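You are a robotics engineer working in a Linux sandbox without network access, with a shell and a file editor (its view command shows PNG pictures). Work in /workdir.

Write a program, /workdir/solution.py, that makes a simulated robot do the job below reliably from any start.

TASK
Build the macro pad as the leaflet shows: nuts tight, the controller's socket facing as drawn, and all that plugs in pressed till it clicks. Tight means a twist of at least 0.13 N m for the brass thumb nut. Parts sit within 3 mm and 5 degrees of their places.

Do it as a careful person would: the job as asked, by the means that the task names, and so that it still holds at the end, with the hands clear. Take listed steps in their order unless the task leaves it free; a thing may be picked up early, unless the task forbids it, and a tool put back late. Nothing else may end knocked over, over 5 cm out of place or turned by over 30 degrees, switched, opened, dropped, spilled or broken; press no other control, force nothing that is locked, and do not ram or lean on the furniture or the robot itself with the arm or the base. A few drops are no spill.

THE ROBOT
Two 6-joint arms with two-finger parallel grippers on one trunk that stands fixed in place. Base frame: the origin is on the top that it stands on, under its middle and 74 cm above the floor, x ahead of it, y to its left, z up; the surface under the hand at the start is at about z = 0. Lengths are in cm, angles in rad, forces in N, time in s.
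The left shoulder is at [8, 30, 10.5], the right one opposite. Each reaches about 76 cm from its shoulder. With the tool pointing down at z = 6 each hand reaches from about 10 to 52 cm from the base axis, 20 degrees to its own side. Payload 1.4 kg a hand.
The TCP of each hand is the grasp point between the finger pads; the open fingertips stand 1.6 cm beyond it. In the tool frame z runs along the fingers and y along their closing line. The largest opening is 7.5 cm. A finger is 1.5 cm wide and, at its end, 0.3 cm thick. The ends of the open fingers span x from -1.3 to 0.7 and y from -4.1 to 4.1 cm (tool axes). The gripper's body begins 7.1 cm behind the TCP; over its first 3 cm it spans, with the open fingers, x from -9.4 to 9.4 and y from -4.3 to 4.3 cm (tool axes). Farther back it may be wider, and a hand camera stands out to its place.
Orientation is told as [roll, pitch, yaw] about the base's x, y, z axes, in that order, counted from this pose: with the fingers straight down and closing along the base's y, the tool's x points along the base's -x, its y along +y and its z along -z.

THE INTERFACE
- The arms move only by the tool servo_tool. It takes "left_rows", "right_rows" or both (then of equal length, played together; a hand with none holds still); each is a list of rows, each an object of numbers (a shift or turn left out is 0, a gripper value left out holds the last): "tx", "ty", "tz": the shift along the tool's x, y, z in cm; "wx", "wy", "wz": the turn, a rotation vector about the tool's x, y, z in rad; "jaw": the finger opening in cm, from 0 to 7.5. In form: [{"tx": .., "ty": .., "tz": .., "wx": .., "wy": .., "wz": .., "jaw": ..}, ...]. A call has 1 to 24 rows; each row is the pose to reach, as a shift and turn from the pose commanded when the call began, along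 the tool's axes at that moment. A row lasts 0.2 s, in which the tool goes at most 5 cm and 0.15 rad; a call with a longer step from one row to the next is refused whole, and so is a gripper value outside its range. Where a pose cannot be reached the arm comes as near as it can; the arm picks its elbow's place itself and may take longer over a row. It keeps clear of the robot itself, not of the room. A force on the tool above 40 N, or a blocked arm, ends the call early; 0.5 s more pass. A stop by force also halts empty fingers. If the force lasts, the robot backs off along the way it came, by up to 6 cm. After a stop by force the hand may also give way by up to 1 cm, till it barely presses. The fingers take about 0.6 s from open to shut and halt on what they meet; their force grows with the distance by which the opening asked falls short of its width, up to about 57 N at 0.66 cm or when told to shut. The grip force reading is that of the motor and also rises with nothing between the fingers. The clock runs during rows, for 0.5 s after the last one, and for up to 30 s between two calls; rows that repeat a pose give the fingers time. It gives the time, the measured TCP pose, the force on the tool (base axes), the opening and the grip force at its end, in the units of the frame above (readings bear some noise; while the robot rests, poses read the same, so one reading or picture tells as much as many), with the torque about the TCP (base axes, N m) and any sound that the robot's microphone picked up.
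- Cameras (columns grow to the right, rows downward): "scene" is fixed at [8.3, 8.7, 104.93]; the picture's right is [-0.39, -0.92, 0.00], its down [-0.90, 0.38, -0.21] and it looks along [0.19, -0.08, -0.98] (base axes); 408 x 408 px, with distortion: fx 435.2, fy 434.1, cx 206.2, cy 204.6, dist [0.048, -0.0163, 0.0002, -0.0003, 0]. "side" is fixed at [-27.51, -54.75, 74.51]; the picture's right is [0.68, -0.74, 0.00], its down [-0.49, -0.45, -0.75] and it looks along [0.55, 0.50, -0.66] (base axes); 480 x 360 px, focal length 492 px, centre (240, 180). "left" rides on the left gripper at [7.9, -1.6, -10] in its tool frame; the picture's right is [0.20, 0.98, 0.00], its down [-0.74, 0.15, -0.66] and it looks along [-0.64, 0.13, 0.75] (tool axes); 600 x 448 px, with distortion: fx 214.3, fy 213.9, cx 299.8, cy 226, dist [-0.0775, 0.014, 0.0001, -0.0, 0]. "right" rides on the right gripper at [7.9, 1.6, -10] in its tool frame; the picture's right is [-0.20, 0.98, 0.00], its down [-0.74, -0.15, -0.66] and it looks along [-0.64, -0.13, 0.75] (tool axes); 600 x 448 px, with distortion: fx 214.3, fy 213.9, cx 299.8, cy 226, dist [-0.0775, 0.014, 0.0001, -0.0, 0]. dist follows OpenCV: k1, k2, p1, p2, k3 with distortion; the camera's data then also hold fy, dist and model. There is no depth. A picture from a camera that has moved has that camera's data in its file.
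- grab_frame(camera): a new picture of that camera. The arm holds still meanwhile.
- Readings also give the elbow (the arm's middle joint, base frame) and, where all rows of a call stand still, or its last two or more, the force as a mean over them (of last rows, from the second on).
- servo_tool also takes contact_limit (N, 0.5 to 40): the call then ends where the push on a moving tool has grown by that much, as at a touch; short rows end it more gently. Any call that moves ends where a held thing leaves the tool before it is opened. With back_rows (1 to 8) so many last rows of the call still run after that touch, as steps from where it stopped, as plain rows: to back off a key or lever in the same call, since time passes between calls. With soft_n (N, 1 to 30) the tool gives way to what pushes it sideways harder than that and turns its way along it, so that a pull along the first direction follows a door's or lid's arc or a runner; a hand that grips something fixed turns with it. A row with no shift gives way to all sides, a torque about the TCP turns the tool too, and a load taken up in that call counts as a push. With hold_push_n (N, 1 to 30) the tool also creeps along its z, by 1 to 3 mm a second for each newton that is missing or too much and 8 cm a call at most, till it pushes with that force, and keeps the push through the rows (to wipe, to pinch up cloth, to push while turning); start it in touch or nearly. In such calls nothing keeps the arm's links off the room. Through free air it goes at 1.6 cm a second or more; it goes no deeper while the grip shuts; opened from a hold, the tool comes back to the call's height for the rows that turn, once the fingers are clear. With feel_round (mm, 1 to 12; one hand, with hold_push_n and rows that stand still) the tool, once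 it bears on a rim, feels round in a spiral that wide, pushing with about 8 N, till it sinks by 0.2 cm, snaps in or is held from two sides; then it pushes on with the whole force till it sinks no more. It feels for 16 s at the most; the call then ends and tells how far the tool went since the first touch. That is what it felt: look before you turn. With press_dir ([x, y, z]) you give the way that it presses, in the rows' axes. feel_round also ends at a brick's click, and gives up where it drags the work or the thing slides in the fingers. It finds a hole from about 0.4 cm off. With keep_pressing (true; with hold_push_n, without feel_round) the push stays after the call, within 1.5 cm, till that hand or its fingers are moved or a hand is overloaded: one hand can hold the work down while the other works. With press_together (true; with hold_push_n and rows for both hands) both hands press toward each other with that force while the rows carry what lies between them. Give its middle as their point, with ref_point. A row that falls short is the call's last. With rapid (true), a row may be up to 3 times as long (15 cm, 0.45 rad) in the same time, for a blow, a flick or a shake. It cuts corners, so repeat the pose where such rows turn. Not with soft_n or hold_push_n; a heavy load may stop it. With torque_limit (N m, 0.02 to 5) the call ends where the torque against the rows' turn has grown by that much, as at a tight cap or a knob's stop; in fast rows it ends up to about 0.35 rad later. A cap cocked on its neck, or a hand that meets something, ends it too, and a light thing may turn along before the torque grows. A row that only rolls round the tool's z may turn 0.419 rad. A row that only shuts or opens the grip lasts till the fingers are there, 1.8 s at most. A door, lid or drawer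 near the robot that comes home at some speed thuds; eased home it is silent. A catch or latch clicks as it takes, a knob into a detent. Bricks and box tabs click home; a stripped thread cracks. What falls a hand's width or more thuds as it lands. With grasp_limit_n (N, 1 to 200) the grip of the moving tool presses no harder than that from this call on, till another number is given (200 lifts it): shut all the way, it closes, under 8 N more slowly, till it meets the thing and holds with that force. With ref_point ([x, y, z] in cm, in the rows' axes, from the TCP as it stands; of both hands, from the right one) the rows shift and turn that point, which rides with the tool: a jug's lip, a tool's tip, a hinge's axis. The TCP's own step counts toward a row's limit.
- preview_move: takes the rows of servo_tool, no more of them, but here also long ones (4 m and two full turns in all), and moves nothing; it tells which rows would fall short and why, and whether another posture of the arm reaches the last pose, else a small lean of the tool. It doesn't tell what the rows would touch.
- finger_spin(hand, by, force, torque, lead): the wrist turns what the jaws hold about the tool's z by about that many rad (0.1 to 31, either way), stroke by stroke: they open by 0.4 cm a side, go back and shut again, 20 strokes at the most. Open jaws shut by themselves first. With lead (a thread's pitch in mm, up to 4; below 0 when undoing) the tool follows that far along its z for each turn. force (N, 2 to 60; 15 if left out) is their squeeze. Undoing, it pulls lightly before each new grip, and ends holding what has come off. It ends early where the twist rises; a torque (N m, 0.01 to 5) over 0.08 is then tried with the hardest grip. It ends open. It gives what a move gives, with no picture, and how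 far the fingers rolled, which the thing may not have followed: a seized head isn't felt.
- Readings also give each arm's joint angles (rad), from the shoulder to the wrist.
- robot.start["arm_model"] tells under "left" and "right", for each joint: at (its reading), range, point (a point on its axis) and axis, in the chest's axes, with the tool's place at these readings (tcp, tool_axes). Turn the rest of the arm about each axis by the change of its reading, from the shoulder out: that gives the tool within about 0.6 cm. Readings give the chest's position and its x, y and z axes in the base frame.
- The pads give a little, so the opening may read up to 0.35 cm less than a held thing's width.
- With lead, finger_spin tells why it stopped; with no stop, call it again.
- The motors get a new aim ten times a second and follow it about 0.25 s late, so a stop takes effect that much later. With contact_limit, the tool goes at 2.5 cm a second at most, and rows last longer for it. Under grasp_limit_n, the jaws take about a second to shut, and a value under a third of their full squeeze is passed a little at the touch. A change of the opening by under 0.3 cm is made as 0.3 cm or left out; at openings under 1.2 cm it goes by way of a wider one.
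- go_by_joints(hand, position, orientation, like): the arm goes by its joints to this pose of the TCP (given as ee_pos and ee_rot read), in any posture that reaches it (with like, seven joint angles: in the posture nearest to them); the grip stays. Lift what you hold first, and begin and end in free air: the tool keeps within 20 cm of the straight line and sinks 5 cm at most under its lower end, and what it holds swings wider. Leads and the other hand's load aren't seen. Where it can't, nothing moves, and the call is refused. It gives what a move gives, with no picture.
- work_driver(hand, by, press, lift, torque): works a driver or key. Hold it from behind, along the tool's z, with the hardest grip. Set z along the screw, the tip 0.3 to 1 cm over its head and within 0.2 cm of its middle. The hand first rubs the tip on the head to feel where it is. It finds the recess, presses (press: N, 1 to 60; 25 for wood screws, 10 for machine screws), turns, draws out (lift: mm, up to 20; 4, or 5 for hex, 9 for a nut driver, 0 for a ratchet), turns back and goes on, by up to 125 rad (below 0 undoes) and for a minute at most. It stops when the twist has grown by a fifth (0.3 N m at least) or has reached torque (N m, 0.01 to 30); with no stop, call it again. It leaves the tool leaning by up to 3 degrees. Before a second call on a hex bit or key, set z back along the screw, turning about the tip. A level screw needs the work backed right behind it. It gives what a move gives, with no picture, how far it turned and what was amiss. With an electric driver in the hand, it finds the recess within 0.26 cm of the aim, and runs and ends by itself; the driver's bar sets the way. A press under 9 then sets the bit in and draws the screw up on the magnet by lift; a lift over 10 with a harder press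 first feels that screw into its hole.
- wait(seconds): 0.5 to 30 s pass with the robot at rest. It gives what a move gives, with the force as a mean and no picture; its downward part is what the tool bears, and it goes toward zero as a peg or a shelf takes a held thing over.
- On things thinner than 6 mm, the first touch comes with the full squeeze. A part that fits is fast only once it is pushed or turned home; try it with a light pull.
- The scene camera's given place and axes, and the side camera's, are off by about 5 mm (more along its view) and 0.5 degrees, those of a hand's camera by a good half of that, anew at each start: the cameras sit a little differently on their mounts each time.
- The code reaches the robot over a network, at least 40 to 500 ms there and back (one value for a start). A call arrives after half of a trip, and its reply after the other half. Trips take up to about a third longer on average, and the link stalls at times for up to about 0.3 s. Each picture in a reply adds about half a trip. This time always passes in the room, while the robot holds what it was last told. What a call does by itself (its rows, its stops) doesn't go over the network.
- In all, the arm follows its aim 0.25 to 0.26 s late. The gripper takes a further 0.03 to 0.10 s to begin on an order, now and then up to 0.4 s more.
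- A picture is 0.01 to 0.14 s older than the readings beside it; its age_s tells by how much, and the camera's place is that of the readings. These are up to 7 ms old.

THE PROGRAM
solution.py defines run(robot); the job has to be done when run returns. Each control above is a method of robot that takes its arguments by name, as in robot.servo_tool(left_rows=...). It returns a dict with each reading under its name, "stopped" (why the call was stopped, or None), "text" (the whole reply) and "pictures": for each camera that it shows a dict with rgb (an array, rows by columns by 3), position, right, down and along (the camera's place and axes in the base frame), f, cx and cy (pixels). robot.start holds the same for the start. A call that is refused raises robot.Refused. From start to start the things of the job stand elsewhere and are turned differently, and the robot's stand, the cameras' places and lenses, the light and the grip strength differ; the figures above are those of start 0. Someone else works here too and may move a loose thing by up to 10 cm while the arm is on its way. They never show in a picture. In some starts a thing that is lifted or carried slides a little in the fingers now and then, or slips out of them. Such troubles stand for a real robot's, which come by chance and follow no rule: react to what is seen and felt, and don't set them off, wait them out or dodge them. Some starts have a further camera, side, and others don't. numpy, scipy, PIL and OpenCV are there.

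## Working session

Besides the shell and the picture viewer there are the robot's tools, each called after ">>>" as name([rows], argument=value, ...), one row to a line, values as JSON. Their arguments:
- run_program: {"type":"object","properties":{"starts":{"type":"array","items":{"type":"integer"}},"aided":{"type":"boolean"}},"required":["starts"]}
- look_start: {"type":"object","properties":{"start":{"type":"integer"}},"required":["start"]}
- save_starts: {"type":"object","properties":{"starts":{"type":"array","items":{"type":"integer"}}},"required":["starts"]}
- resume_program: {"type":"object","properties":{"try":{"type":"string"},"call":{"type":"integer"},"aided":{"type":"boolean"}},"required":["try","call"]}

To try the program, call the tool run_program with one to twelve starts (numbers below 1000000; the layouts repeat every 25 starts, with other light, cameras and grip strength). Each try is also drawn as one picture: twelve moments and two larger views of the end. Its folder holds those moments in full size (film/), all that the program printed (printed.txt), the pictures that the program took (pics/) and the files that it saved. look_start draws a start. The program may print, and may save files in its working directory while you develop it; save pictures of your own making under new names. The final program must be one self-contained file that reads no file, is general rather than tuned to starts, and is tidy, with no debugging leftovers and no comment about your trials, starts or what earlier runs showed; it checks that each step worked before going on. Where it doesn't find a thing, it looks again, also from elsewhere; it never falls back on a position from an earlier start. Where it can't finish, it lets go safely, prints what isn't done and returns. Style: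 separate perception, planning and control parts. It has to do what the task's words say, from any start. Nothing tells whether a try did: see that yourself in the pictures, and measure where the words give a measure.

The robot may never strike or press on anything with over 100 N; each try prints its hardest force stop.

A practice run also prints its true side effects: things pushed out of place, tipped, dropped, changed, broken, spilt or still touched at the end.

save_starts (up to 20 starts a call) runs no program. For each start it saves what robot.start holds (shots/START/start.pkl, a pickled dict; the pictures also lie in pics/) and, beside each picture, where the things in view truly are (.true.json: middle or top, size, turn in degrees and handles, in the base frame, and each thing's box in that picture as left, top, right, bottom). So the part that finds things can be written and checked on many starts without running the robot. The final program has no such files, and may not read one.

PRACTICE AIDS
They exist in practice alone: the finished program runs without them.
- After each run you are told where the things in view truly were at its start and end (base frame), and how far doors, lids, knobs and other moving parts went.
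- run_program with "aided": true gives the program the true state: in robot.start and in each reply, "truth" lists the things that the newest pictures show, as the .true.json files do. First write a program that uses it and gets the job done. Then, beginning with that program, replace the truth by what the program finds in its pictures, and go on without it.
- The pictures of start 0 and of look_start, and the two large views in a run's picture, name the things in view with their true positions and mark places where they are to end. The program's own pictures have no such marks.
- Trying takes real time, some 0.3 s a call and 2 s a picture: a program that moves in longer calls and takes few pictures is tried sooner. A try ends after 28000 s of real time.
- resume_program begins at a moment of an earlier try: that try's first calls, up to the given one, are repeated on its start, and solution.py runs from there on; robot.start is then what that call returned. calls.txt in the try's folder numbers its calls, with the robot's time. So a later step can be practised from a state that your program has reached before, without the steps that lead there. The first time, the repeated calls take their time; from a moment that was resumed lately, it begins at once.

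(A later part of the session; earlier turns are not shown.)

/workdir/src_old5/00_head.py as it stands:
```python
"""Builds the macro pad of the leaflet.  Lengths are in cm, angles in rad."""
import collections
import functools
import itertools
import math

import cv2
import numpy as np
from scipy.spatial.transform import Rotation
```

View /workdir/v/a.png

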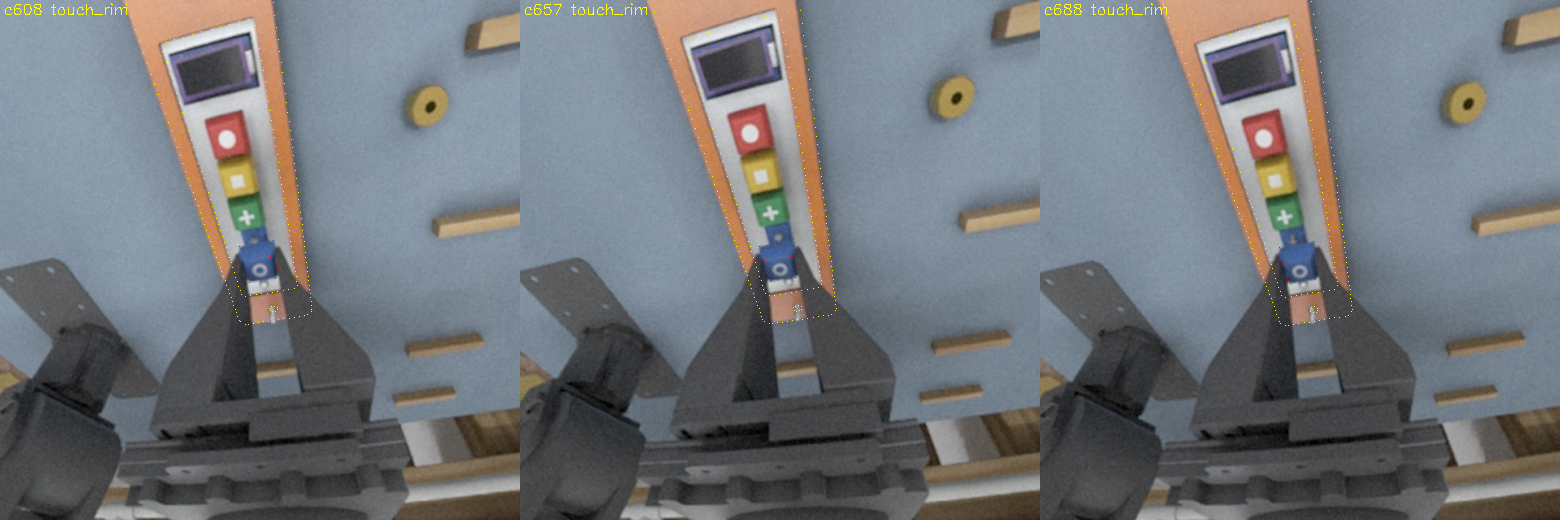

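```bash
cd /workdir && wc -l src/* && cat src/00_head.py src/10_geometry.py src/20_kinematics.py src/25_kit.py
```

```text
    11 src/00_head.py
   106 src/10_geometry.py
   161 src/20_kinematics.py
   179 src/25_kit.py
   250 src/30_view.py
   198 src/32_plates.py
    95 src/33_parts.py
   131 src/34_atlas.py
   234 src/40_scene.py
   200 src/50_room.py
   324 src/55_grasps.py
   124 src/60_arm.py
   197 src/65_handler.py
   265 src/70_job.py
  2475 total
"""Builds the macro pad of the leaflet.  Lengths are in cm, angles in rad."""
import collections
import copy
import functools
import itertools
import math

import cv2
import numpy as np
from scipy.spatial.transform import Rotation

# ================================================================ geometry

UP = np.array([0.0, 0.0, 1.0])
TOOL_DOWN = np.diag([-1.0, 1.0, -1.0])


def norm(v):
    return math.sqrt(np.dot(v, v))


def cross(a, b):
    return np.array([a[1] * b[2] - a[2] * b[1], a[2] * b[0] - a[0] * b[2], a[0] * b[1] - a[1] * b[0]])


def unit(v):
    return v / np.maximum(np.linalg.norm(v, axis=-1, keepdims=True), 1e-12)


def rotation(vector):
    return cv2.Rodrigues(np.asarray(vector, float))[0]


def turn_vector(matrix):
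    return Rotation.from_matrix(matrix[:3, :3]).as_rotvec()


def pose(rot=np.eye(3), shift=(0, 0, 0)):
    out = np.eye(4)
    out[:3, :3], out[:3, 3] = rot, shift
    return out


def shifted(x=0.0, y=0.0, z=0.0):
    return pose(shift=(x, y, z))


def flat_pose(x=0.0, y=0.0, z=0.0, yaw=0.0):
    return pose(rotation(UP * yaw), (x, y, z))


def twisted(twist):
    """The pose given by a shift and a rotation vector."""
    return pose(rotation(twist[3:]), twist[:3])


def twist_of(frame):
    return np.r_[frame[:3, 3], turn_vector(frame)]


def inverse(frame):
    return pose(frame[:3, :3].T, -frame[:3, :3].T @ frame[:3, 3])


def adjoint(frame):
    """Takes a small motion (shift, turn) from a frame's axes to its parent's."""
    turn, out = frame[:3, :3], np.zeros((6, 6))
    out[:3, :3] = out[3:, 3:] = turn
    out[:3, 3:] = np.cross(frame[:3, 3], turn.T).T
    return out


def carry(frame, points):
    return np.asarray(points, float) @ frame[:3, :3].T + frame[:3, 3]


def distance(first, second):
    """How far apart two poses are, seen from above."""
    return norm(first[:2, 3] - second[:2, 3])


def yaw_of(frame):
    return math.atan2(frame[1, 0], frame[0, 0])


def tilt_of(frame):
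    return math.acos(np.clip(frame[2, 2], -1, 1))


def wrapped(angle, period=2 * math.pi):
    return (angle + period / 2) % period - period / 2


def tool_pose(position, yaw=0.0, pitch=0.0):
    return pose(rotation(UP * yaw) @ rotation([0, pitch, 0]) @ TOOL_DOWN, position)


def hand_yaw(hand):
    return math.atan2(-hand[0, 1], hand[1, 1])


def levelled(frame, height):
    return flat_pose(frame[0, 3], frame[1, 3], height, yaw_of(frame))


def spiral(inner, outer, turns):
    """24 level shifts that wind out from one radius to another and come back to the middle."""
    radii, angles = np.r_[np.linspace(inner, outer, 22), 0, 0], np.linspace(0, 2 * math.pi * turns, 24)
    return np.c_[radii * np.cos(angles), radii * np.sin(angles), 0 * radii]


def blend(start, end, share):
    """The pose a share of the way from one pose to another."""
    turn = rotation(share * turn_vector(start[:3, :3].T @ end[:3, :3]))
    return pose(start[:3, :3] @ turn, start[:3, 3] + share * (end[:3, 3] - start[:3, 3]))


# ================================================================ arm model

JOINTS = [0, 1, 3, 4, 5, 6]      # the third of the seven readings is a dummy


def angle_about(axis, start, end):
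    start, end = start - axis * (axis @ start), end - axis * (axis @ end)
    return math.atan2(axis @ cross(start, end), start @ end)


class Chain:
    """Forward and inverse kinematics of one arm as its motors tell them."""

    def __init__(self, model, chest):
        self.rest = np.array(model["at"])[JOINTS]
        self.limits = np.array(model["range"])[JOINTS]
        self.axes = unit(np.array(model["axis"])[JOINTS])
        self.points = np.array(model["point"])[JOINTS] + chest
        axes = Rotation.from_matrix(np.array(model["tool_axes"]).T).as_matrix()
        self.tool = pose(axes, np.array(model["tcp"]) + chest)
        self.wrist = self.points[5] + self.axes[5] * (self.axes[5] @ (self.points[4] - self.points[5]))
        self.foot = self.points[0][:2]

    def forward(self, joints):
        """The tool's pose, and each joint's axis and a point on it."""
        frame, axes, points = np.eye(4), [], []
        for axis, point, angle in zip(self.axes, self.points, joints - self.rest):
            axes.append(frame[:3, :3] @ axis)
            points.append(carry(frame, point))
            turn = rotation(axis * angle)
            frame = frame @ pose(turn, point - turn @ point)
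        return frame @ self.tool, np.array(axes), np.array(points)

    def solve(self, target, stretch=False):
        """The elbow-up joint angles for a tool pose, limits aside; if it is too far, None or a stretched arm."""
        swing, hinge, _, _, nod, roll = self.axes
        base, shoulder, elbow, knuckle = self.points[:4]
        motion = target @ inverse(self.tool)
        wrist = carry(motion, self.wrist)
        q1 = angle_about(swing, self.wrist - base, wrist - base)
        back = rotation(-q1 * swing)
        wrist, turn = base + back @ (wrist - base), back @ motion[:3, :3]
        side = hinge @ cross(nod, roll)
        q5 = (math.asin(np.clip(hinge @ turn @ roll, -1, 1)) - math.asin(hinge @ roll)) * np.sign(side)
        pitch = angle_about(hinge, rotation(q5 * nod) @ roll, turn @ roll)
        q6 = angle_about(roll, nod, rotation(-q5 * nod) @ rotation(-pitch * hinge) @ turn @ nod)
        span = wrist + rotation(pitch * hinge) @ (knuckle - self.wrist) - shoulder
        upper, fore = elbow - shoulder, knuckle - elbow
        cosine = (span @ span - upper @ upper - fore @ fore) / (2 * norm(upper) * norm(fore))
        if abs(cosine) > 1 and not stretch:
            return None
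        q3 = math.acos(np.clip(cosine, -1, 1)) - angle_about(hinge, upper, fore)
        q2 = angle_about(hinge, upper + rotation(q3 * hinge) @ fore, span)
        joints = self.rest + [q1, q2, q3, pitch - q2 - q3, q5, q6]
        joints[[0, 5]] = wrapped(joints[[0, 5]])
        return joints

    def slack(self, joints):
        """How far each joint is from the nearer end of its range."""
        return np.minimum(joints - self.limits[:, 0], self.limits[:, 1] - joints)


class Body:
    """Where a hand and its camera truly are: the motors' readings with the errors found in pictures.

    The errors are, six numbers each: the readings' origin, the joints' zeros, the joints' sag and
    the camera's mount.
    """

    SPREAD = np.r_[[1.5] * 3, [0.02] * 3, [0.02] * 3, 0.06, 0.04, 0.05, [0.005] * 6, [0.05] * 3, [0.005] * 3]
    MASSES = (1.0, 1.0, 0.5, 0.9)     # upper arm, forearm, wrist, hand (kg, roughly)

    def __init__(self, side, start):
        self.side = side
        self.chain = Chain(start["arm_model"][side], np.array(start["chest position"]))
        picture = start["pictures"][side]
        axes = Rotation.from_matrix(np.c_[picture["right"], picture["down"], picture["along"]])
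        self.mount = inverse(read_pose(start, side)) @ pose(axes.as_matrix(), picture["position"])
        self.errors = np.zeros(len(self.SPREAD))

    def loads(self, joints):
        """The weight's torque on each joint (N m)."""
        tool, axes, points = self.chain.forward(joints)
        middles = [(points[1] + points[2]) / 2, (points[2] + points[3]) / 2, points[4], carry(tool, [-3, 0, -10])]
        torques = np.zeros(6)
        for last, middle, mass in zip((1, 2, 4, 5), middles, self.MASSES):
            torques[:last + 1] += (np.cross(middle - points, -UP * mass * 0.098) * axes).sum(1)[:last + 1]
        return torques

    def _origin(self):
        foot = shifted(*self.chain.foot)
        return foot @ twisted(self.errors[:6]) @ inverse(foot)

    def camera_in_hand(self):
        return twisted(self.errors[18:]) @ self.mount

    def joints(self, reading):
        """The true joint angles at a reading of the tool's pose."""
        joints = self.chain.solve(self._origin() @ reading, stretch=True)
        return joints + self.errors[6:12] + self.errors[12:18] * self.loads(joints)

    def hand(self, reading):
        """The hand's true pose at a reading of the tool's pose."""
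        return self.chain.forward(self.joints(reading))[0]

    def reading_for(self, hand):
        """What the tool's pose reads when the hand has this true pose."""
        joints = self.chain.solve(hand, stretch=True) - self.errors[6:12]
        unloaded = joints - self.errors[12:18] * self.loads(joints)
        unloaded = joints - self.errors[12:18] * self.loads(unloaded)
        return inverse(self._origin()) @ self.chain.forward(unloaded)[0]

    def slack(self, joints):
        """How far each joint is from the nearer end of its range, truly or by its reading."""
        return np.minimum(self.chain.slack(joints), self.chain.slack(joints - self.errors[6:12]))

    def posture(self, hand, least_slack=0.04):
        """The true joint angles for a pose of the hand; None if it is out of reach."""
        joints = self.chain.solve(hand)
        return joints if joints is not None and self.slack(joints).min() > least_slack else None

    def leaning(self, hand, most=0.9):
        """The pose with the fingers leant outward as little as is needed to reach it; None if that won't do."""
        outward = unit(hand[:2, 3] - self.chain.foot)
        for lean in np.arange(0, most + 0.01, 0.05):
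            leant = pose(rotation(lean * np.array([outward[1], -outward[0], 0])) @ hand[:3, :3], hand[:3, 3])
            if self.posture(leant, 0.02) is not None:
                return leant
        return None

    def arm_balls(self, joints):
        """Balls (x, y, z, radius) that fill the arm from its foot to its forearm."""
        _, _, points = self.chain.forward(joints)
        foot = np.r_[self.chain.foot, 3.0]
        links = ((foot, points[1], 3, 4.4), (points[1], points[2], 8, 3.8), (points[2], points[3], 8, 3.8))
        return np.array([np.r_[a + (b - a) * share, radius] for a, b, count, radius in links
                         for share in np.linspace(0, 1, count)])

    def hand_balls(self, joints):
        """Balls that fill the wrist, the gripper's body and the camera."""
        tool, _, points = self.chain.forward(joints)
        lens, motor = self.mount[:3, 3], points[4] + 2.0 * unit(points[4] - carry(tool, [-4.4, 0, -16.6]))
        local = [(x, y, -8.7, 2.0) for x in (-7.6, -4.4, -1.2) for y in (-3, 0, 3)] + [(-4.4, 0, z, 3.6) for z in (-12, -16)]
        local += [(*(lens + [0.3, 0, -0.8]), 2.0), (4, lens[1], -12.5, 1.6), (1, lens[1], -14, 1.6)]
        local = np.array(local, float)
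        local[:, :3] = carry(tool, local[:, :3])
        return np.vstack([local, np.r_[points[4], 4.2], np.r_[motor, 3.6], np.r_[points[3], 4.2], np.r_[(points[3] + points[4]) / 2, 4.2]])

    def error_twists(self, reading):
        """How each error moves the camera: one column each, a shift at the origin and a turn."""
        joints = self.joints(reading)
        tool, axes, points = self.chain.forward(joints)
        hinges = np.vstack([np.cross(points, axes).T, axes.T])
        return np.hstack([adjoint(shifted(*self.chain.foot)), hinges, hinges * self.loads(joints), adjoint(tool)])


def read_pose(reply, side):
    turn = Rotation.from_euler("xyz", reply[side + "_ee_rot"]).as_matrix()
    return pose(turn @ TOOL_DOWN, reply[side + "_ee_pos"])


# ================================================================ the kit, as the leaflet draws it

# The pad's axes: u runs from the controller to the knob, the USB socket faces +v, z is up.
HALF_LENGTH, HALF_WIDTH = 10.0, 2.8
POST_U, POST_TOP, PAD_TOP = 8.8, 3.2, 3.8
STICK_TOP = 1.2
CONTROLLER_U, KNOB_U = -5.8, 5.4
KEY_U = {"red": -3.25, "yellow": -1.35, "green": 0.55, "blue": 2.45}

# Colours, as ranges of brightness, warmth and greenness (see tones).
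SHADES = {
    "grey": ((-1.0, 0.45), (0.11, 0.24), (-0.05, 0.03)),
    "white": ((0.05, 1.2), (0.14, 0.33), (-0.04, 0.04)),
    "cork": ((-0.6, 0.4), (0.62, 0.95), (0.0, 0.11)),
    "orange": ((-0.6, 0.4), (1.0, 1.9), (-0.1, 0.14)),
    "board": ((-1.3, 0.4), (-0.3, 0.25), (0.17, 1.0)),
    "black": ((-3.0, -0.85), (-0.2, 0.35), (-0.12, 0.1)),
    "neutral": ((-3.0, 2.0), (0.12, 0.3), (-0.13, 0.04)),
    "glare": ((0.6, 2.0), (0.15, 1.2), (-0.05, 0.3)),
    "red": ((-1.3, 0.8), (0.55, 1.7), (-0.7, -0.15)),
    "yellow": ((-1.2, 0.9), (0.6, 1.7), (0.15, 0.6)),
    "green": ((-1.4, 0.6), (-0.15, 0.25), (0.22, 0.8)),
    "blue": ((-1.4, 0.5), (-1.3, -0.25), (-0.16, 0.08)),
    "sheen": ((-1.4, 0.9), (-1.3, -0.17), (-0.16, 0.06)),
    "purple": ((-1.5, 0.3), (-0.2, 0.17), (-0.6, -0.13)),
}
NEUTRAL = np.array([0.0, 0.1, 0.0])      # between the table and what has no colour


def rim_samples(u, v, half_u, half_v, corner, inward=False):
    """Points (u, v) along a rounded rectangle, each with the direction that leads off the plate."""
    rows = []
    for quarter in range(4):
        angle = quarter * math.pi / 2
        out, along = np.array([math.cos(angle), math.sin(angle)]), np.array([-math.sin(angle), math.cos(angle)])
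        deep, long = (half_u, half_v) if quarter % 2 == 0 else (half_v, half_u)
        straight = long - max(corner, 0.25)
        if straight > 0.1:
            rows += [np.r_[out * deep + along * t, out] for t in np.linspace(-straight, straight, int(5 * straight) + 2)]
        for turn in (0.39, 1.18) if corner > 0.2 else ():
            slant = out * math.cos(turn) + along * math.sin(turn)
            rows.append(np.r_[out * (deep - corner) + along * (long - corner) + slant * corner, slant])
    return (np.array(rows) + [u, v, 0, 0]) * ([1, 1, -1, -1] if inward else 1)


def slab(half_u, half_v, *heights, u=0.0, v=0.0):
    return np.array([(u + a * half_u, v + b * half_v, z) for z in heights for a in (-1, 1) for b in (-1, 1)])


def disc(radius, *heights):
    return np.array([(radius * math.cos(a), radius * math.sin(a), z) for z in heights
                     for a in np.linspace(0, 2 * math.pi, 24, endpoint=False)])


class Plate:
    """A layer of the pad.  Its frame's origin is the middle of its top."""

    half_sizes = np.array([HALF_LENGTH, HALF_WIDTH])
    balls = np.array([(u, v, 0, 1.2) for u in np.linspace(-9, 9, 7) for v in (-1.8, 1.8)])

    def __init__(self, name, shade, thickness, windows=(), fittings=(), telltales=(), holed=True):
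        self.name, self.shades, self.thickness = name, (shade,), thickness
        self.windows = list(windows)                     # u, half length, half width
        self.fittings = list(fittings)                   # the same and a height, for things that stand on it
        self.telltales = np.array(telltales)             # points that have its shade only if it is turned end for end
        self.turns = 1 if len(telltales) else 2          # in how many ways it looks the same
        self.rest = thickness                            # its frame's height on the table
        self.corners = slab(HALF_LENGTH + 0.1, HALF_WIDTH + 0.1, 0, -thickness)
        rims = [rim_samples(0, 0, HALF_LENGTH, HALF_WIDTH, 0.6)]
        rims += [rim_samples(u, 0, half_u, half_v, 0, True) for u, half_u, half_v in windows]
        rims += [rim_samples(u, 0, 0.3, 0.3, 0.3, True) for u in (-POST_U, POST_U) if holed]
        samples = np.vstack(rims)
        self.points, self.normals = (np.c_[samples[:, i:i + 2], np.zeros(len(samples))] for i in (0, 2))
        self.vague = 1.0 + (np.abs(np.abs(samples[:, 0]) - POST_U) + np.abs(samples[:, 1]) < 0.5)

    def outline(self, seen, rough):
        """Points on the rims; for each, the way off the plate in the picture, its flank's width and its vagueness."""
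        pixels = seen(self.points)
        along = unit(seen(self.points + 0.02 * np.cross(UP, self.normals)) - pixels)
        across = np.c_[-along[:, 1], along[:, 0]]
        outward = ((seen(self.points + 0.02 * self.normals) - pixels) * across).sum(1) / 0.02
        across *= np.sign(outward)[:, None]
        flank = np.maximum(((seen(self.points - UP * self.thickness) - pixels) * across).sum(1), 0)
        points = self.points - np.outer(flank > 0, UP) * self.thickness * (1.0 if rough else 0.5)
        return [values[np.abs(outward) > 2.5] for values in (points, across, flank, self.vague)]

    def covers(self, u, v):
        """Whether the plate's top is at these places."""
        inside = (np.abs(u) < HALF_LENGTH) & (np.abs(v) < HALF_WIDTH)
        for middle, half_u, half_v, *_ in self.windows + self.fittings:
            inside &= (np.abs(u - middle) > half_u) | (np.abs(v) > half_v)
        return inside

    def relief(self, local, margin):
        """How far above its frame's plane it reaches within a margin of these points."""
        return np.max([height * (np.abs(local[..., 0] - u) < half_u + margin) * (np.abs(local[..., 1]) < half_v + margin)
                       for u, half_u, half_v, height in self.fittings] + [0 * local[..., 0]], 0)


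BASE = Plate("base", "grey", 0.89, fittings=[(u, 0.3, 0.3, POST_TOP - 0.89) for u in (-POST_U, POST_U)], holed=False)
CORK = Plate("cork sheet", "cork", 0.2)
BOARD = Plate("circuit board", "board", 0.16, fittings=[(CONTROLLER_U, 0.85, 1.6, 0.5), (KNOB_U, 0.6, 0.6, 2.0)],
              telltales=np.vstack([slab(0.15, 0.3, 0.6, u=KNOB_U + 0.2), slab(0.4, 1.45, 0.35, u=CONTROLLER_U)]))
SPACER = Plate("spacer", "white", 0.2, [(0, 7.15, 2.0)])
SWITCH_PLATE = Plate("switch plate", "white", 0.3,
                     [(CONTROLLER_U, 1.0, 1.8), (KNOB_U, 0.75, 0.75)] + [(u, 0.7, 0.7) for u in KEY_U.values()],
                     telltales=np.vstack([slab(0.4, 1.25, 0, u=CONTROLLER_U), slab(0.05, 0.3, 0, u=-3.55)]))
TOP_FRAME = Plate("top frame", "orange", 0.3, [(0, 7.15, 2.0)])
LAYERS = (BASE, CORK, BOARD, SPACER, SWITCH_PLATE, TOP_FRAME)
LAYER_TOP = dict(zip(LAYERS, np.cumsum([plate.thickness for plate in LAYERS])))
HALF_TURN = flat_pose(yaw=math.pi)


class Part:
    """A small part.  Its frame's origin is the middle of its foot; its axes are the pad's once it is in place."""

    def __init__(self, name, shades, turns, body, trim=(), share=0.4, least=0.55):
        self.name, self.shades = name, shades      # its own shade, then others that it shows
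        self.share = share                         # the least part of it that has its own shade
        self.least = least                         # the least score at which something counts as this part
        self.turns = turns                         # in how many ways it looks the same; 0 if it is round
        self.corners = np.vstack(body)
        self.trim = trim                           # solids on the body that have another colour
        self.half_sizes, self.rest, self.top = self.corners[:, :2].max(0), 0.0, self.corners[:, 2].max()
        self.balls = np.array([(0, 0, 0.8, 1.0)])

    def relief(self, local, margin):
        return self.top

    def outline(self, seen, rough):
        """The same as a plate's, along the part's silhouette."""
        pixels = seen(self.corners)
        loop = cv2.convexHull(pixels.astype(np.float32), returnPoints=False)[:, 0]
        loop = np.r_[loop, loop[0]]
        edges = np.diff(pixels[loop], axis=0)
        arc = np.r_[0, np.cumsum(np.linalg.norm(edges, axis=1))]
        places = (np.arange(40) + 0.5) * arc[-1] / 40
        points = np.stack([np.interp(places, arc, values) for values in self.corners[loop].T], 1)
        along = unit(edges)[np.clip(np.searchsorted(arc, places) - 1, 0, len(edges) - 1)]
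        return points, np.c_[along[:, 1], -along[:, 0]], np.zeros(40), np.ones(40)


NUT = Part("nut", ("yellow", "glare"), 0, [disc(0.87, 0.3, 1.23), disc(0.8, 1.3)], [disc(0.2, 1.3)], share=0.05)
KNOB = Part("knob", ("black", "neutral"), 0, [disc(1.0, 0, 1.48), disc(0.9, 1.58)], share=0.2, least=0.7)
CONTROLLER = Part("controller", ("blue", "sheen"), 1, [slab(0.9, 1.7, 0.64, 0.8)],
                  [slab(0.42, 0.33, 0.8, 1.1, v=1.45)] + [slab(0.06, 0.8, 0.8, 1.2, u=u) for u in (-0.42, 0.42)]
                  + [slab(0.48, 0.06, 0.8, 1.2, v=v) for v in (-0.74, 0.74)], share=0.1, least=0.4)
DISPLAY = Part("display", ("purple", "neutral", "black"), 2, [slab(0.74, 1.49, 0.57, 0.72), slab(0.62, 1.3, 0.98)], share=0.12, least=0.65)
SWITCHES = {colour: Part(colour + " switch", (colour,), 4, [slab(0.775, 0.775, 0.47, 0.57), slab(0.71, 0.71, 0.92),
                                                            slab(0.59, 0.59, 1.12)], [disc(0.17, 1.12, 1.5)])
            for colour in KEY_U}
CAPS = {colour: Part(colour + " keycap", (colour,), 4, [slab(0.875, 0.875, 0), slab(0.835, 0.835, 0.5),
                                                        slab(0.655, 0.655, 1.08)], [disc(0.38, 1.08)]) for colour in KEY_U}
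PARTS = (NUT, KNOB, CONTROLLER, DISPLAY, *SWITCHES.values(), *CAPS.values())


class Seat:
    """Where a small part goes."""

    def __init__(self, part, layer, u, height, rim, mouth):
        self.part, self.layer = part, layer      # the layer that carries it
        self.place = np.array([u, 0.0, height])
        self.rim = rim                           # how much higher the part stands if it misses the seat
        self.drop = rim - mouth                  # how far it sinks from there once it has found it


NUT_SEATS = [Seat(NUT, BASE, u, 2.05, 1.15, 0.53) for u in (-POST_U, POST_U)]
PLUG_SEATS = ([Seat(CONTROLLER, BOARD, CONTROLLER_U, 1.25, 0.5, 0.14), Seat(DISPLAY, BOARD, CONTROLLER_U, 2.05, 0.38, 0.16)]
              + [Seat(SWITCHES[colour], SWITCH_PLATE, u, 1.25, 0.5, 0.14) for colour, u in KEY_U.items()]
              + [Seat(CAPS[colour], SWITCH_PLATE, u, 2.42, 0.33, 0.13) for colour, u in KEY_U.items()]
              + [Seat(KNOB, BOARD, KNOB_U, 2.2, 1.05, 0.1)])


def turned_like(thing, frame, other):
    """Of the poses in which a thing looks as it does in the one given, the nearest to another."""
    gap = wrapped(yaw_of(other) - yaw_of(frame))
    return frame @ flat_pose(yaw=gap - wrapped(gap, 2 * math.pi / thing.turns) if thing.turns else gap)
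```

```bash
cd /workdir && cat src/60_arm.py src/65_handler.py
```

```text
# ================================================================ control: one arm

ROW_KEYS = ("tx", "ty", "tz", "wx", "wy", "wz")


class Trouble(Exception):
    """A step did not work."""


class NoWay(Trouble):
    """A hand can't get to a pose."""


class Arm:
    """One arm, moved to true poses of its hand."""

    def __init__(self, robot, side):
        self.robot, self.side = robot, side
        self.body = Body(side, robot.start)
        self.other = None
        self.thing = self.grasp = self.held = None      # what it holds, how, and that thing's pose in the hand's frame
        self.clicks = 0                                 # how many have been heard during its moves
        self.table_colour = TABLE_RGB
        self._note(robot.start)

    def _note(self, reply):
        self.reading, self.opening = read_pose(reply, self.side), reply[self.side + "_width"]
        self.squeeze = reply[self.side + "_finger_force"]

    @property
    def hand(self):
        return self.body.hand(self.reading)

    @property
    def load(self):
        return carry_balls(self.held, self.thing.balls) if self.thing else NO_LOAD

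    def grips(self):
        """Whether the fingers stand as far apart as they do on the thing of its grasp."""
        return abs(self.opening - self.grasp.width) < 0.25

    def balls(self):
        joints = self.body.joints(self.reading)
        return np.vstack([self.body.arm_balls(joints), self.body.hand_balls(joints),
                          carry_balls(self.hand, finger_balls(self.opening))])

    def view_of(self, picture):
        balls = np.vstack([self.body.arm_balls(self.body.joints(self.reading)), self.other.balls(), MAST])
        view = View(picture, self.body, self.reading, self.opening, balls, self.table_colour)
        self.table_colour = view.table
        return view

    def look(self):
        return self.view_of(self.robot.grab_frame(camera=self.side)["pictures"][self.side])

    def play(self, rows, **options):
        """Plays rows; True if a limit on the torque ended them."""
        try:
            reply = self.robot.servo_tool(**{self.side + "_rows": rows}, **options)
        except self.robot.Refused as refusal:
            raise Trouble(f"a move was refused: {refusal}")
        self._note(reply)
        self.clicks += any("heard" in line and ("snap" in line or "click" in line) for line in reply["text"].splitlines())
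        if self.thing and not self.grips():
            raise Trouble(f"the {self.thing.name} has slipped")
        if "leant" in reply["text"]:
            raise Trouble("the arm has met something")
        if reply["stopped"] and not ("torque_limit" in options and "torque" in reply["stopped"]):
            raise Trouble(reply["stopped"])
        return bool(reply["stopped"])

    def _row(self, reading, jaw):
        row = dict(zip(ROW_KEYS, twist_of(inverse(self.reading) @ reading).tolist()))
        return row if jaw is None else dict(row, jaw=float(jaw))

    def follow(self, hands, jaw=None, stride=4.2, **options):
        """Moves the hand through these poses; the fingers go to the jaw once it has reached the first."""
        steps, last = [], self.reading
        for index, goal in enumerate(map(self.body.reading_for, hands)):
            gap = twist_of(inverse(last) @ goal)
            count = math.ceil(max(norm(gap[:3]) / stride, norm(gap[3:]) / 0.146, 0.5))
            steps += [(blend(last, goal, (i + 1) / count), jaw if index else None) for i in range(count)]
            last = goal
        while steps:
            gap = twist_of(inverse(self.reading) @ steps[0][0])
            count = math.ceil(max(norm(gap[:3]) / 4.9, norm(gap[3:]) / 0.148))
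            steps[:0] = [(blend(self.reading, steps[0][0], i / count), None) for i in range(1, count)]
            count = next((i for i, (step, _) in enumerate(steps[:24]) if norm(turn_vector(inverse(self.reading) @ step)) > 3.0), 24)
            batch, steps = steps[:count], steps[count:]
            self.play([self._row(*step) for step in batch], **options)
            if norm(self.reading[:3, 3] - batch[-1][0][:3, 3]) > 4:
                raise Trouble("the arm did not get there")

    def miss(self, hand, lever=3.0):
        """How far the hand is from a pose, counting a turn by what it does at the lever's end."""
        gap = twist_of(inverse(self.hand) @ hand)
        return math.hypot(norm(gap[:3]), lever * norm(gap[3:]))

    def settle(self, hand, within=0.12, lever=3.0, tries=3):
        """Corrects the hand's pose till it is near enough."""
        for _ in range(tries):
            if self.miss(hand, lever) > within:
                self.follow([hand], stride=1.5)

    def set_jaw(self, opening, **options):
        self.play([{"jaw": float(opening)}], **options)

    def press(self, force):
        """Goes straight down till the hand pushes with this force."""
        self.play([{}] * 4, hold_push_n=force, press_dir=(-self.hand[2, :3]).tolist())

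    def nudge(self, shifts):
        """Shifts the hand's aim, one row for each shift (base axes, all from the present aim)."""
        self.play([dict(zip(ROW_KEYS, (self.hand[:3, :3].T @ shift).tolist())) for shift in np.array(shifts, float)])

    def twirl(self, place, yaw, jaw, step, **options):
        """Sets the fingers, then turns the upright hand at a place to a yaw; True if a limit on the torque ended that."""
        start = hand_yaw(self.hand)
        turn = wrapped(yaw - start)
        hands = [tool_pose(place, start + turn * share) for share in np.linspace(0, 1, math.ceil(abs(turn) / step) + 1)[1:]]
        pause = [] if jaw is None else [{"jaw": jaw}] * 3
        return self.play(pause + [self._row(self.body.reading_for(hand), None) for hand in hands], **options)


# ================================================================ control: finding, taking and carrying

HOVER = 6.5      # the grasp point's height for a close look at a small part


class Handler:
    """Finds things, takes them and puts them down."""

    def __init__(self, robot):
        self.right, self.left = self.arms = Arm(robot, "right"), Arm(robot, "left")
        self.right.other, self.left.other = self.left, self.right
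        self.scene = Scene([arm.body for arm in self.arms])
        self.room = Room(self.scene)
        self.planner = Planner(self.room, [arm.body for arm in self.arms])
        self.first_views = [arm.view_of(robot.start["pictures"][arm.side]) for arm in self.arms]
        self.lens = self.first_views[0].lens
        self.tours = itertools.count()

    def arm_with(self, body):
        return next(arm for arm in self.arms if arm.body is body)

    def travel(self, arm, goal, jaw=None):
        way = route(self.room, arm.body, arm.hand, goal, max(arm.opening, jaw or 0), arm.load, arm.other.balls())
        if way is None:
            raise NoWay("there is no clear way")
        arm.follow(way, jaw)

    def park(self, arm):
        hand = self.room.parking(arm.body)
        if arm.miss(hand) > 4:
            self.travel(arm, hand, WIDE_OPEN)

    def look(self, arm):
        """A new view, from which the scene and the pose of what the hand holds are brought up to date."""
        view = arm.look()
        if arm.thing:
            seen = in_hand(view, arm.thing, view.hand @ arm.held)
            view.shows_load = seen is not None
            if view.shows_load:
                arm.held = inverse(view.hand) @ seen
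            view.mask_solid(carry(view.hand @ arm.held, arm.thing.corners))
        self.scene.add(view)
        return view

    def tour(self, look, near=None, views=()):
        """Views of the kit's part of the table, or of what is near a place, taken with both hands in turn."""
        survey, views = Survey(self.room, self.lens, next(self.tours), near), list(views)
        for view in views:
            survey.add(view)
        for arm, most in ((self.left, 5), (self.right, 11)):
            if survey.concerns(arm.body):
                if arm is self.right or not views:
                    self.park(arm.other)
                for _ in range(most):
                    way = survey.next_way(arm.body, arm.hand, arm.other.balls())
                    if way is None:
                        break
                    arm.follow(way, WIDE_OPEN)
                    views.append(look(arm))
                    survey.add(views[-1])
        return views

    def survey(self):
        """The first look round, which also calibrates the arms."""
        def look(arm):
            views.append(arm.look())
            self.scene.table_end = table_end(views) + doubt
            return views[-1]

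        views, doubt = list(self.first_views), 2.5
        self.scene.table_end = table_end(views) + doubt
        self.scene.calibrate(self.tour(look, views=views))

    def locate(self, thing):
        """A thing's pose; if that is not known, the thing is sought, first near where it was."""
        scene, near = self.scene, self.scene.last_seen.get(thing)
        if scene.whereabouts(thing) is None and near is not None:
            scene.search(thing, scene.views[-1:], near)
            if scene.whereabouts(thing) is None:
                scene.search(thing, self.tour(self.look, near), near)
        if scene.whereabouts(thing) is None:
            scene.search(thing, self.tour(self.look), None)
        if scene.whereabouts(thing) is None:
            raise Trouble(f"the {thing.name} is not to be seen")
        return scene.whereabouts(thing)

    def close_on(self, arm, thing, frame, grasp):
        """Brings the open fingers down round a thing and shuts them."""
        hand, near = (frame @ shifted(z=height) @ grasp.hand for height in (0, 0.7 if grasp.first is not grasp else 1.4))
        arm.follow([near], stride=2.0)
        arm.settle(near, 0.1)
        if arm.miss(near) > 0.5:
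            raise Trouble(f"the hand does not get to the {thing.name}")
        if abs(arm.opening - grasp.opening) > 0.3:
            arm.set_jaw(grasp.opening)
        arm.grasp = grasp
        arm.follow([hand], stride=0.7)
        if arm.hand[2, 3] > hand[2, 3] + 0.6:
            raise Trouble(f"something beside the {thing.name} is in the fingers' way")
        arm.settle(hand, 0.09, tries=2)
        if grasp.touching:
            arm.press(2)
        arm.set_jaw(0, grasp_limit_n=grasp.force)
        if not arm.grips():
            raise Trouble(f"the fingers have missed the {thing.name}")
        held = inverse(grasp.hand)
        held[[0, 2], 3] = (inverse(arm.hand) @ frame)[[0, 2], 3]
        return held

    def take(self, thing, frame, move):
        """Takes a thing as a move says; gives the arm, or None if the thing is not as the move supposed."""
        arm, grasp = self.arm_with(move.body), move.grasp
        self.park(arm.other)
        hand, opening = frame @ grasp.hand, grasp.first.opening
        try:
            self.travel(arm, self.room.above(arm.body, hand, CRUISE if thing in LAYERS else HOVER, opening), opening)
        except NoWay:
            self.planner.tried += [hand, hand]
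            return None
        frame = self.scene.confirm(thing, frame, self.look(arm))
        if frame is None:
            return None
        self.planner.tried.append(frame @ grasp.hand)
        arm.grasp = grasp.first
        arm.follow([frame @ shifted(z=2.6) @ grasp.first.hand], stride=2.5)
        held = self.close_on(arm, thing, frame, grasp.first)
        if grasp.first is not grasp:
            frame = levelled(arm.hand @ held, 0)
            arm.set_jaw(opening, grasp_limit_n=HARDEST)
            held = self.close_on(arm, thing, frame, grasp)
        arm.thing, arm.held = thing, held
        self.scene.lose(thing, frame)
        arm.follow([shifted(z=height) @ arm.hand for height in (0.6, 1.6, 3.4)], stride=1.0)
        self.look(arm)
        return arm

    def let_go(self, arm):
        """Opens the fingers and draws the hand straight up."""
        grasp, arm.thing = arm.grasp, None
        if arm.opening < grasp.opening - 0.1 or arm.squeeze > 3:
            arm.set_jaw(min(max(grasp.opening, arm.opening + 0.5), WIDE_OPEN), grasp_limit_n=HARDEST)
        arm.grasp, clear = None, shifted(z=2.5) @ arm.hand
        arm.follow([clear, self.room.above(arm.body, clear, HOVER, arm.opening)], stride=2.0)

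    def put_down(self, arm, place):
        thing, hand = arm.thing, place @ inverse(arm.held)
        self.planner.shunned.append(hand)
        self.travel(arm, shifted(z=3.5) @ hand)
        arm.settle(shifted(z=1.6) @ hand, 0.3, 9.0)
        arm.follow([shifted(z=0.3) @ hand], stride=0.7)
        arm.press(2)
        self.planner.shunned.pop()
        self.scene.expect(thing, levelled(arm.hand @ arm.held, place[2, 3]))
        self.let_go(arm)

    def put_aside(self, thing, frame, move):
        if move is None:
            raise Trouble(f"there is no way to move the {thing.name}")
        arm = self.take(thing, frame, move)
        if arm:
            self.put_down(arm, move.target)

    def uncover(self, thing):
        """A thing's pose, once no loose plate lies on it."""
        for _ in range(4):
            frame, cover = self.locate(thing), self.scene.lying_on(thing) if thing in LAYERS else None
            if cover is None:
                return frame
            frame = self.uncover(cover)
            self.put_aside(cover, frame, self.planner.clearing(cover, frame))
        raise Trouble(f"the {thing.name} is covered")

    def fetch(self, thing, landings):
        """Takes a thing so that it can go to one of its landings, by way of the table if need be; gives arm and landing."""
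        for _ in range(6):
            frame = self.uncover(thing)
            move, final = self.planner.next_move(thing, frame, landings)
            arm = self.take(thing, frame, move) if final else self.put_aside(thing, frame, move)
            if arm:
                return arm, move.target
        raise Trouble(f"the {thing.name} could not be taken")

    def recover(self):
        """Leaves both hands empty and clear of the table, whatever they were doing."""
        for arm in self.arms:
            if arm.thing and arm.grips():
                frame, hold = arm.hand @ arm.held, copy.copy(arm.grasp)
                hold.hand = inverse(arm.held)
                move = self.planner.onto_table(arm.thing, frame, [Move(0, arm.body, hold, None)], lambda place: True)
                self.put_down(arm, move.target if move else self.scene.last_seen[arm.thing])
            elif arm.grasp:
                if arm.thing:
                    self.scene.last_seen[arm.thing] = arm.hand @ arm.held
                self.let_go(arm)
                self.look(arm)
```

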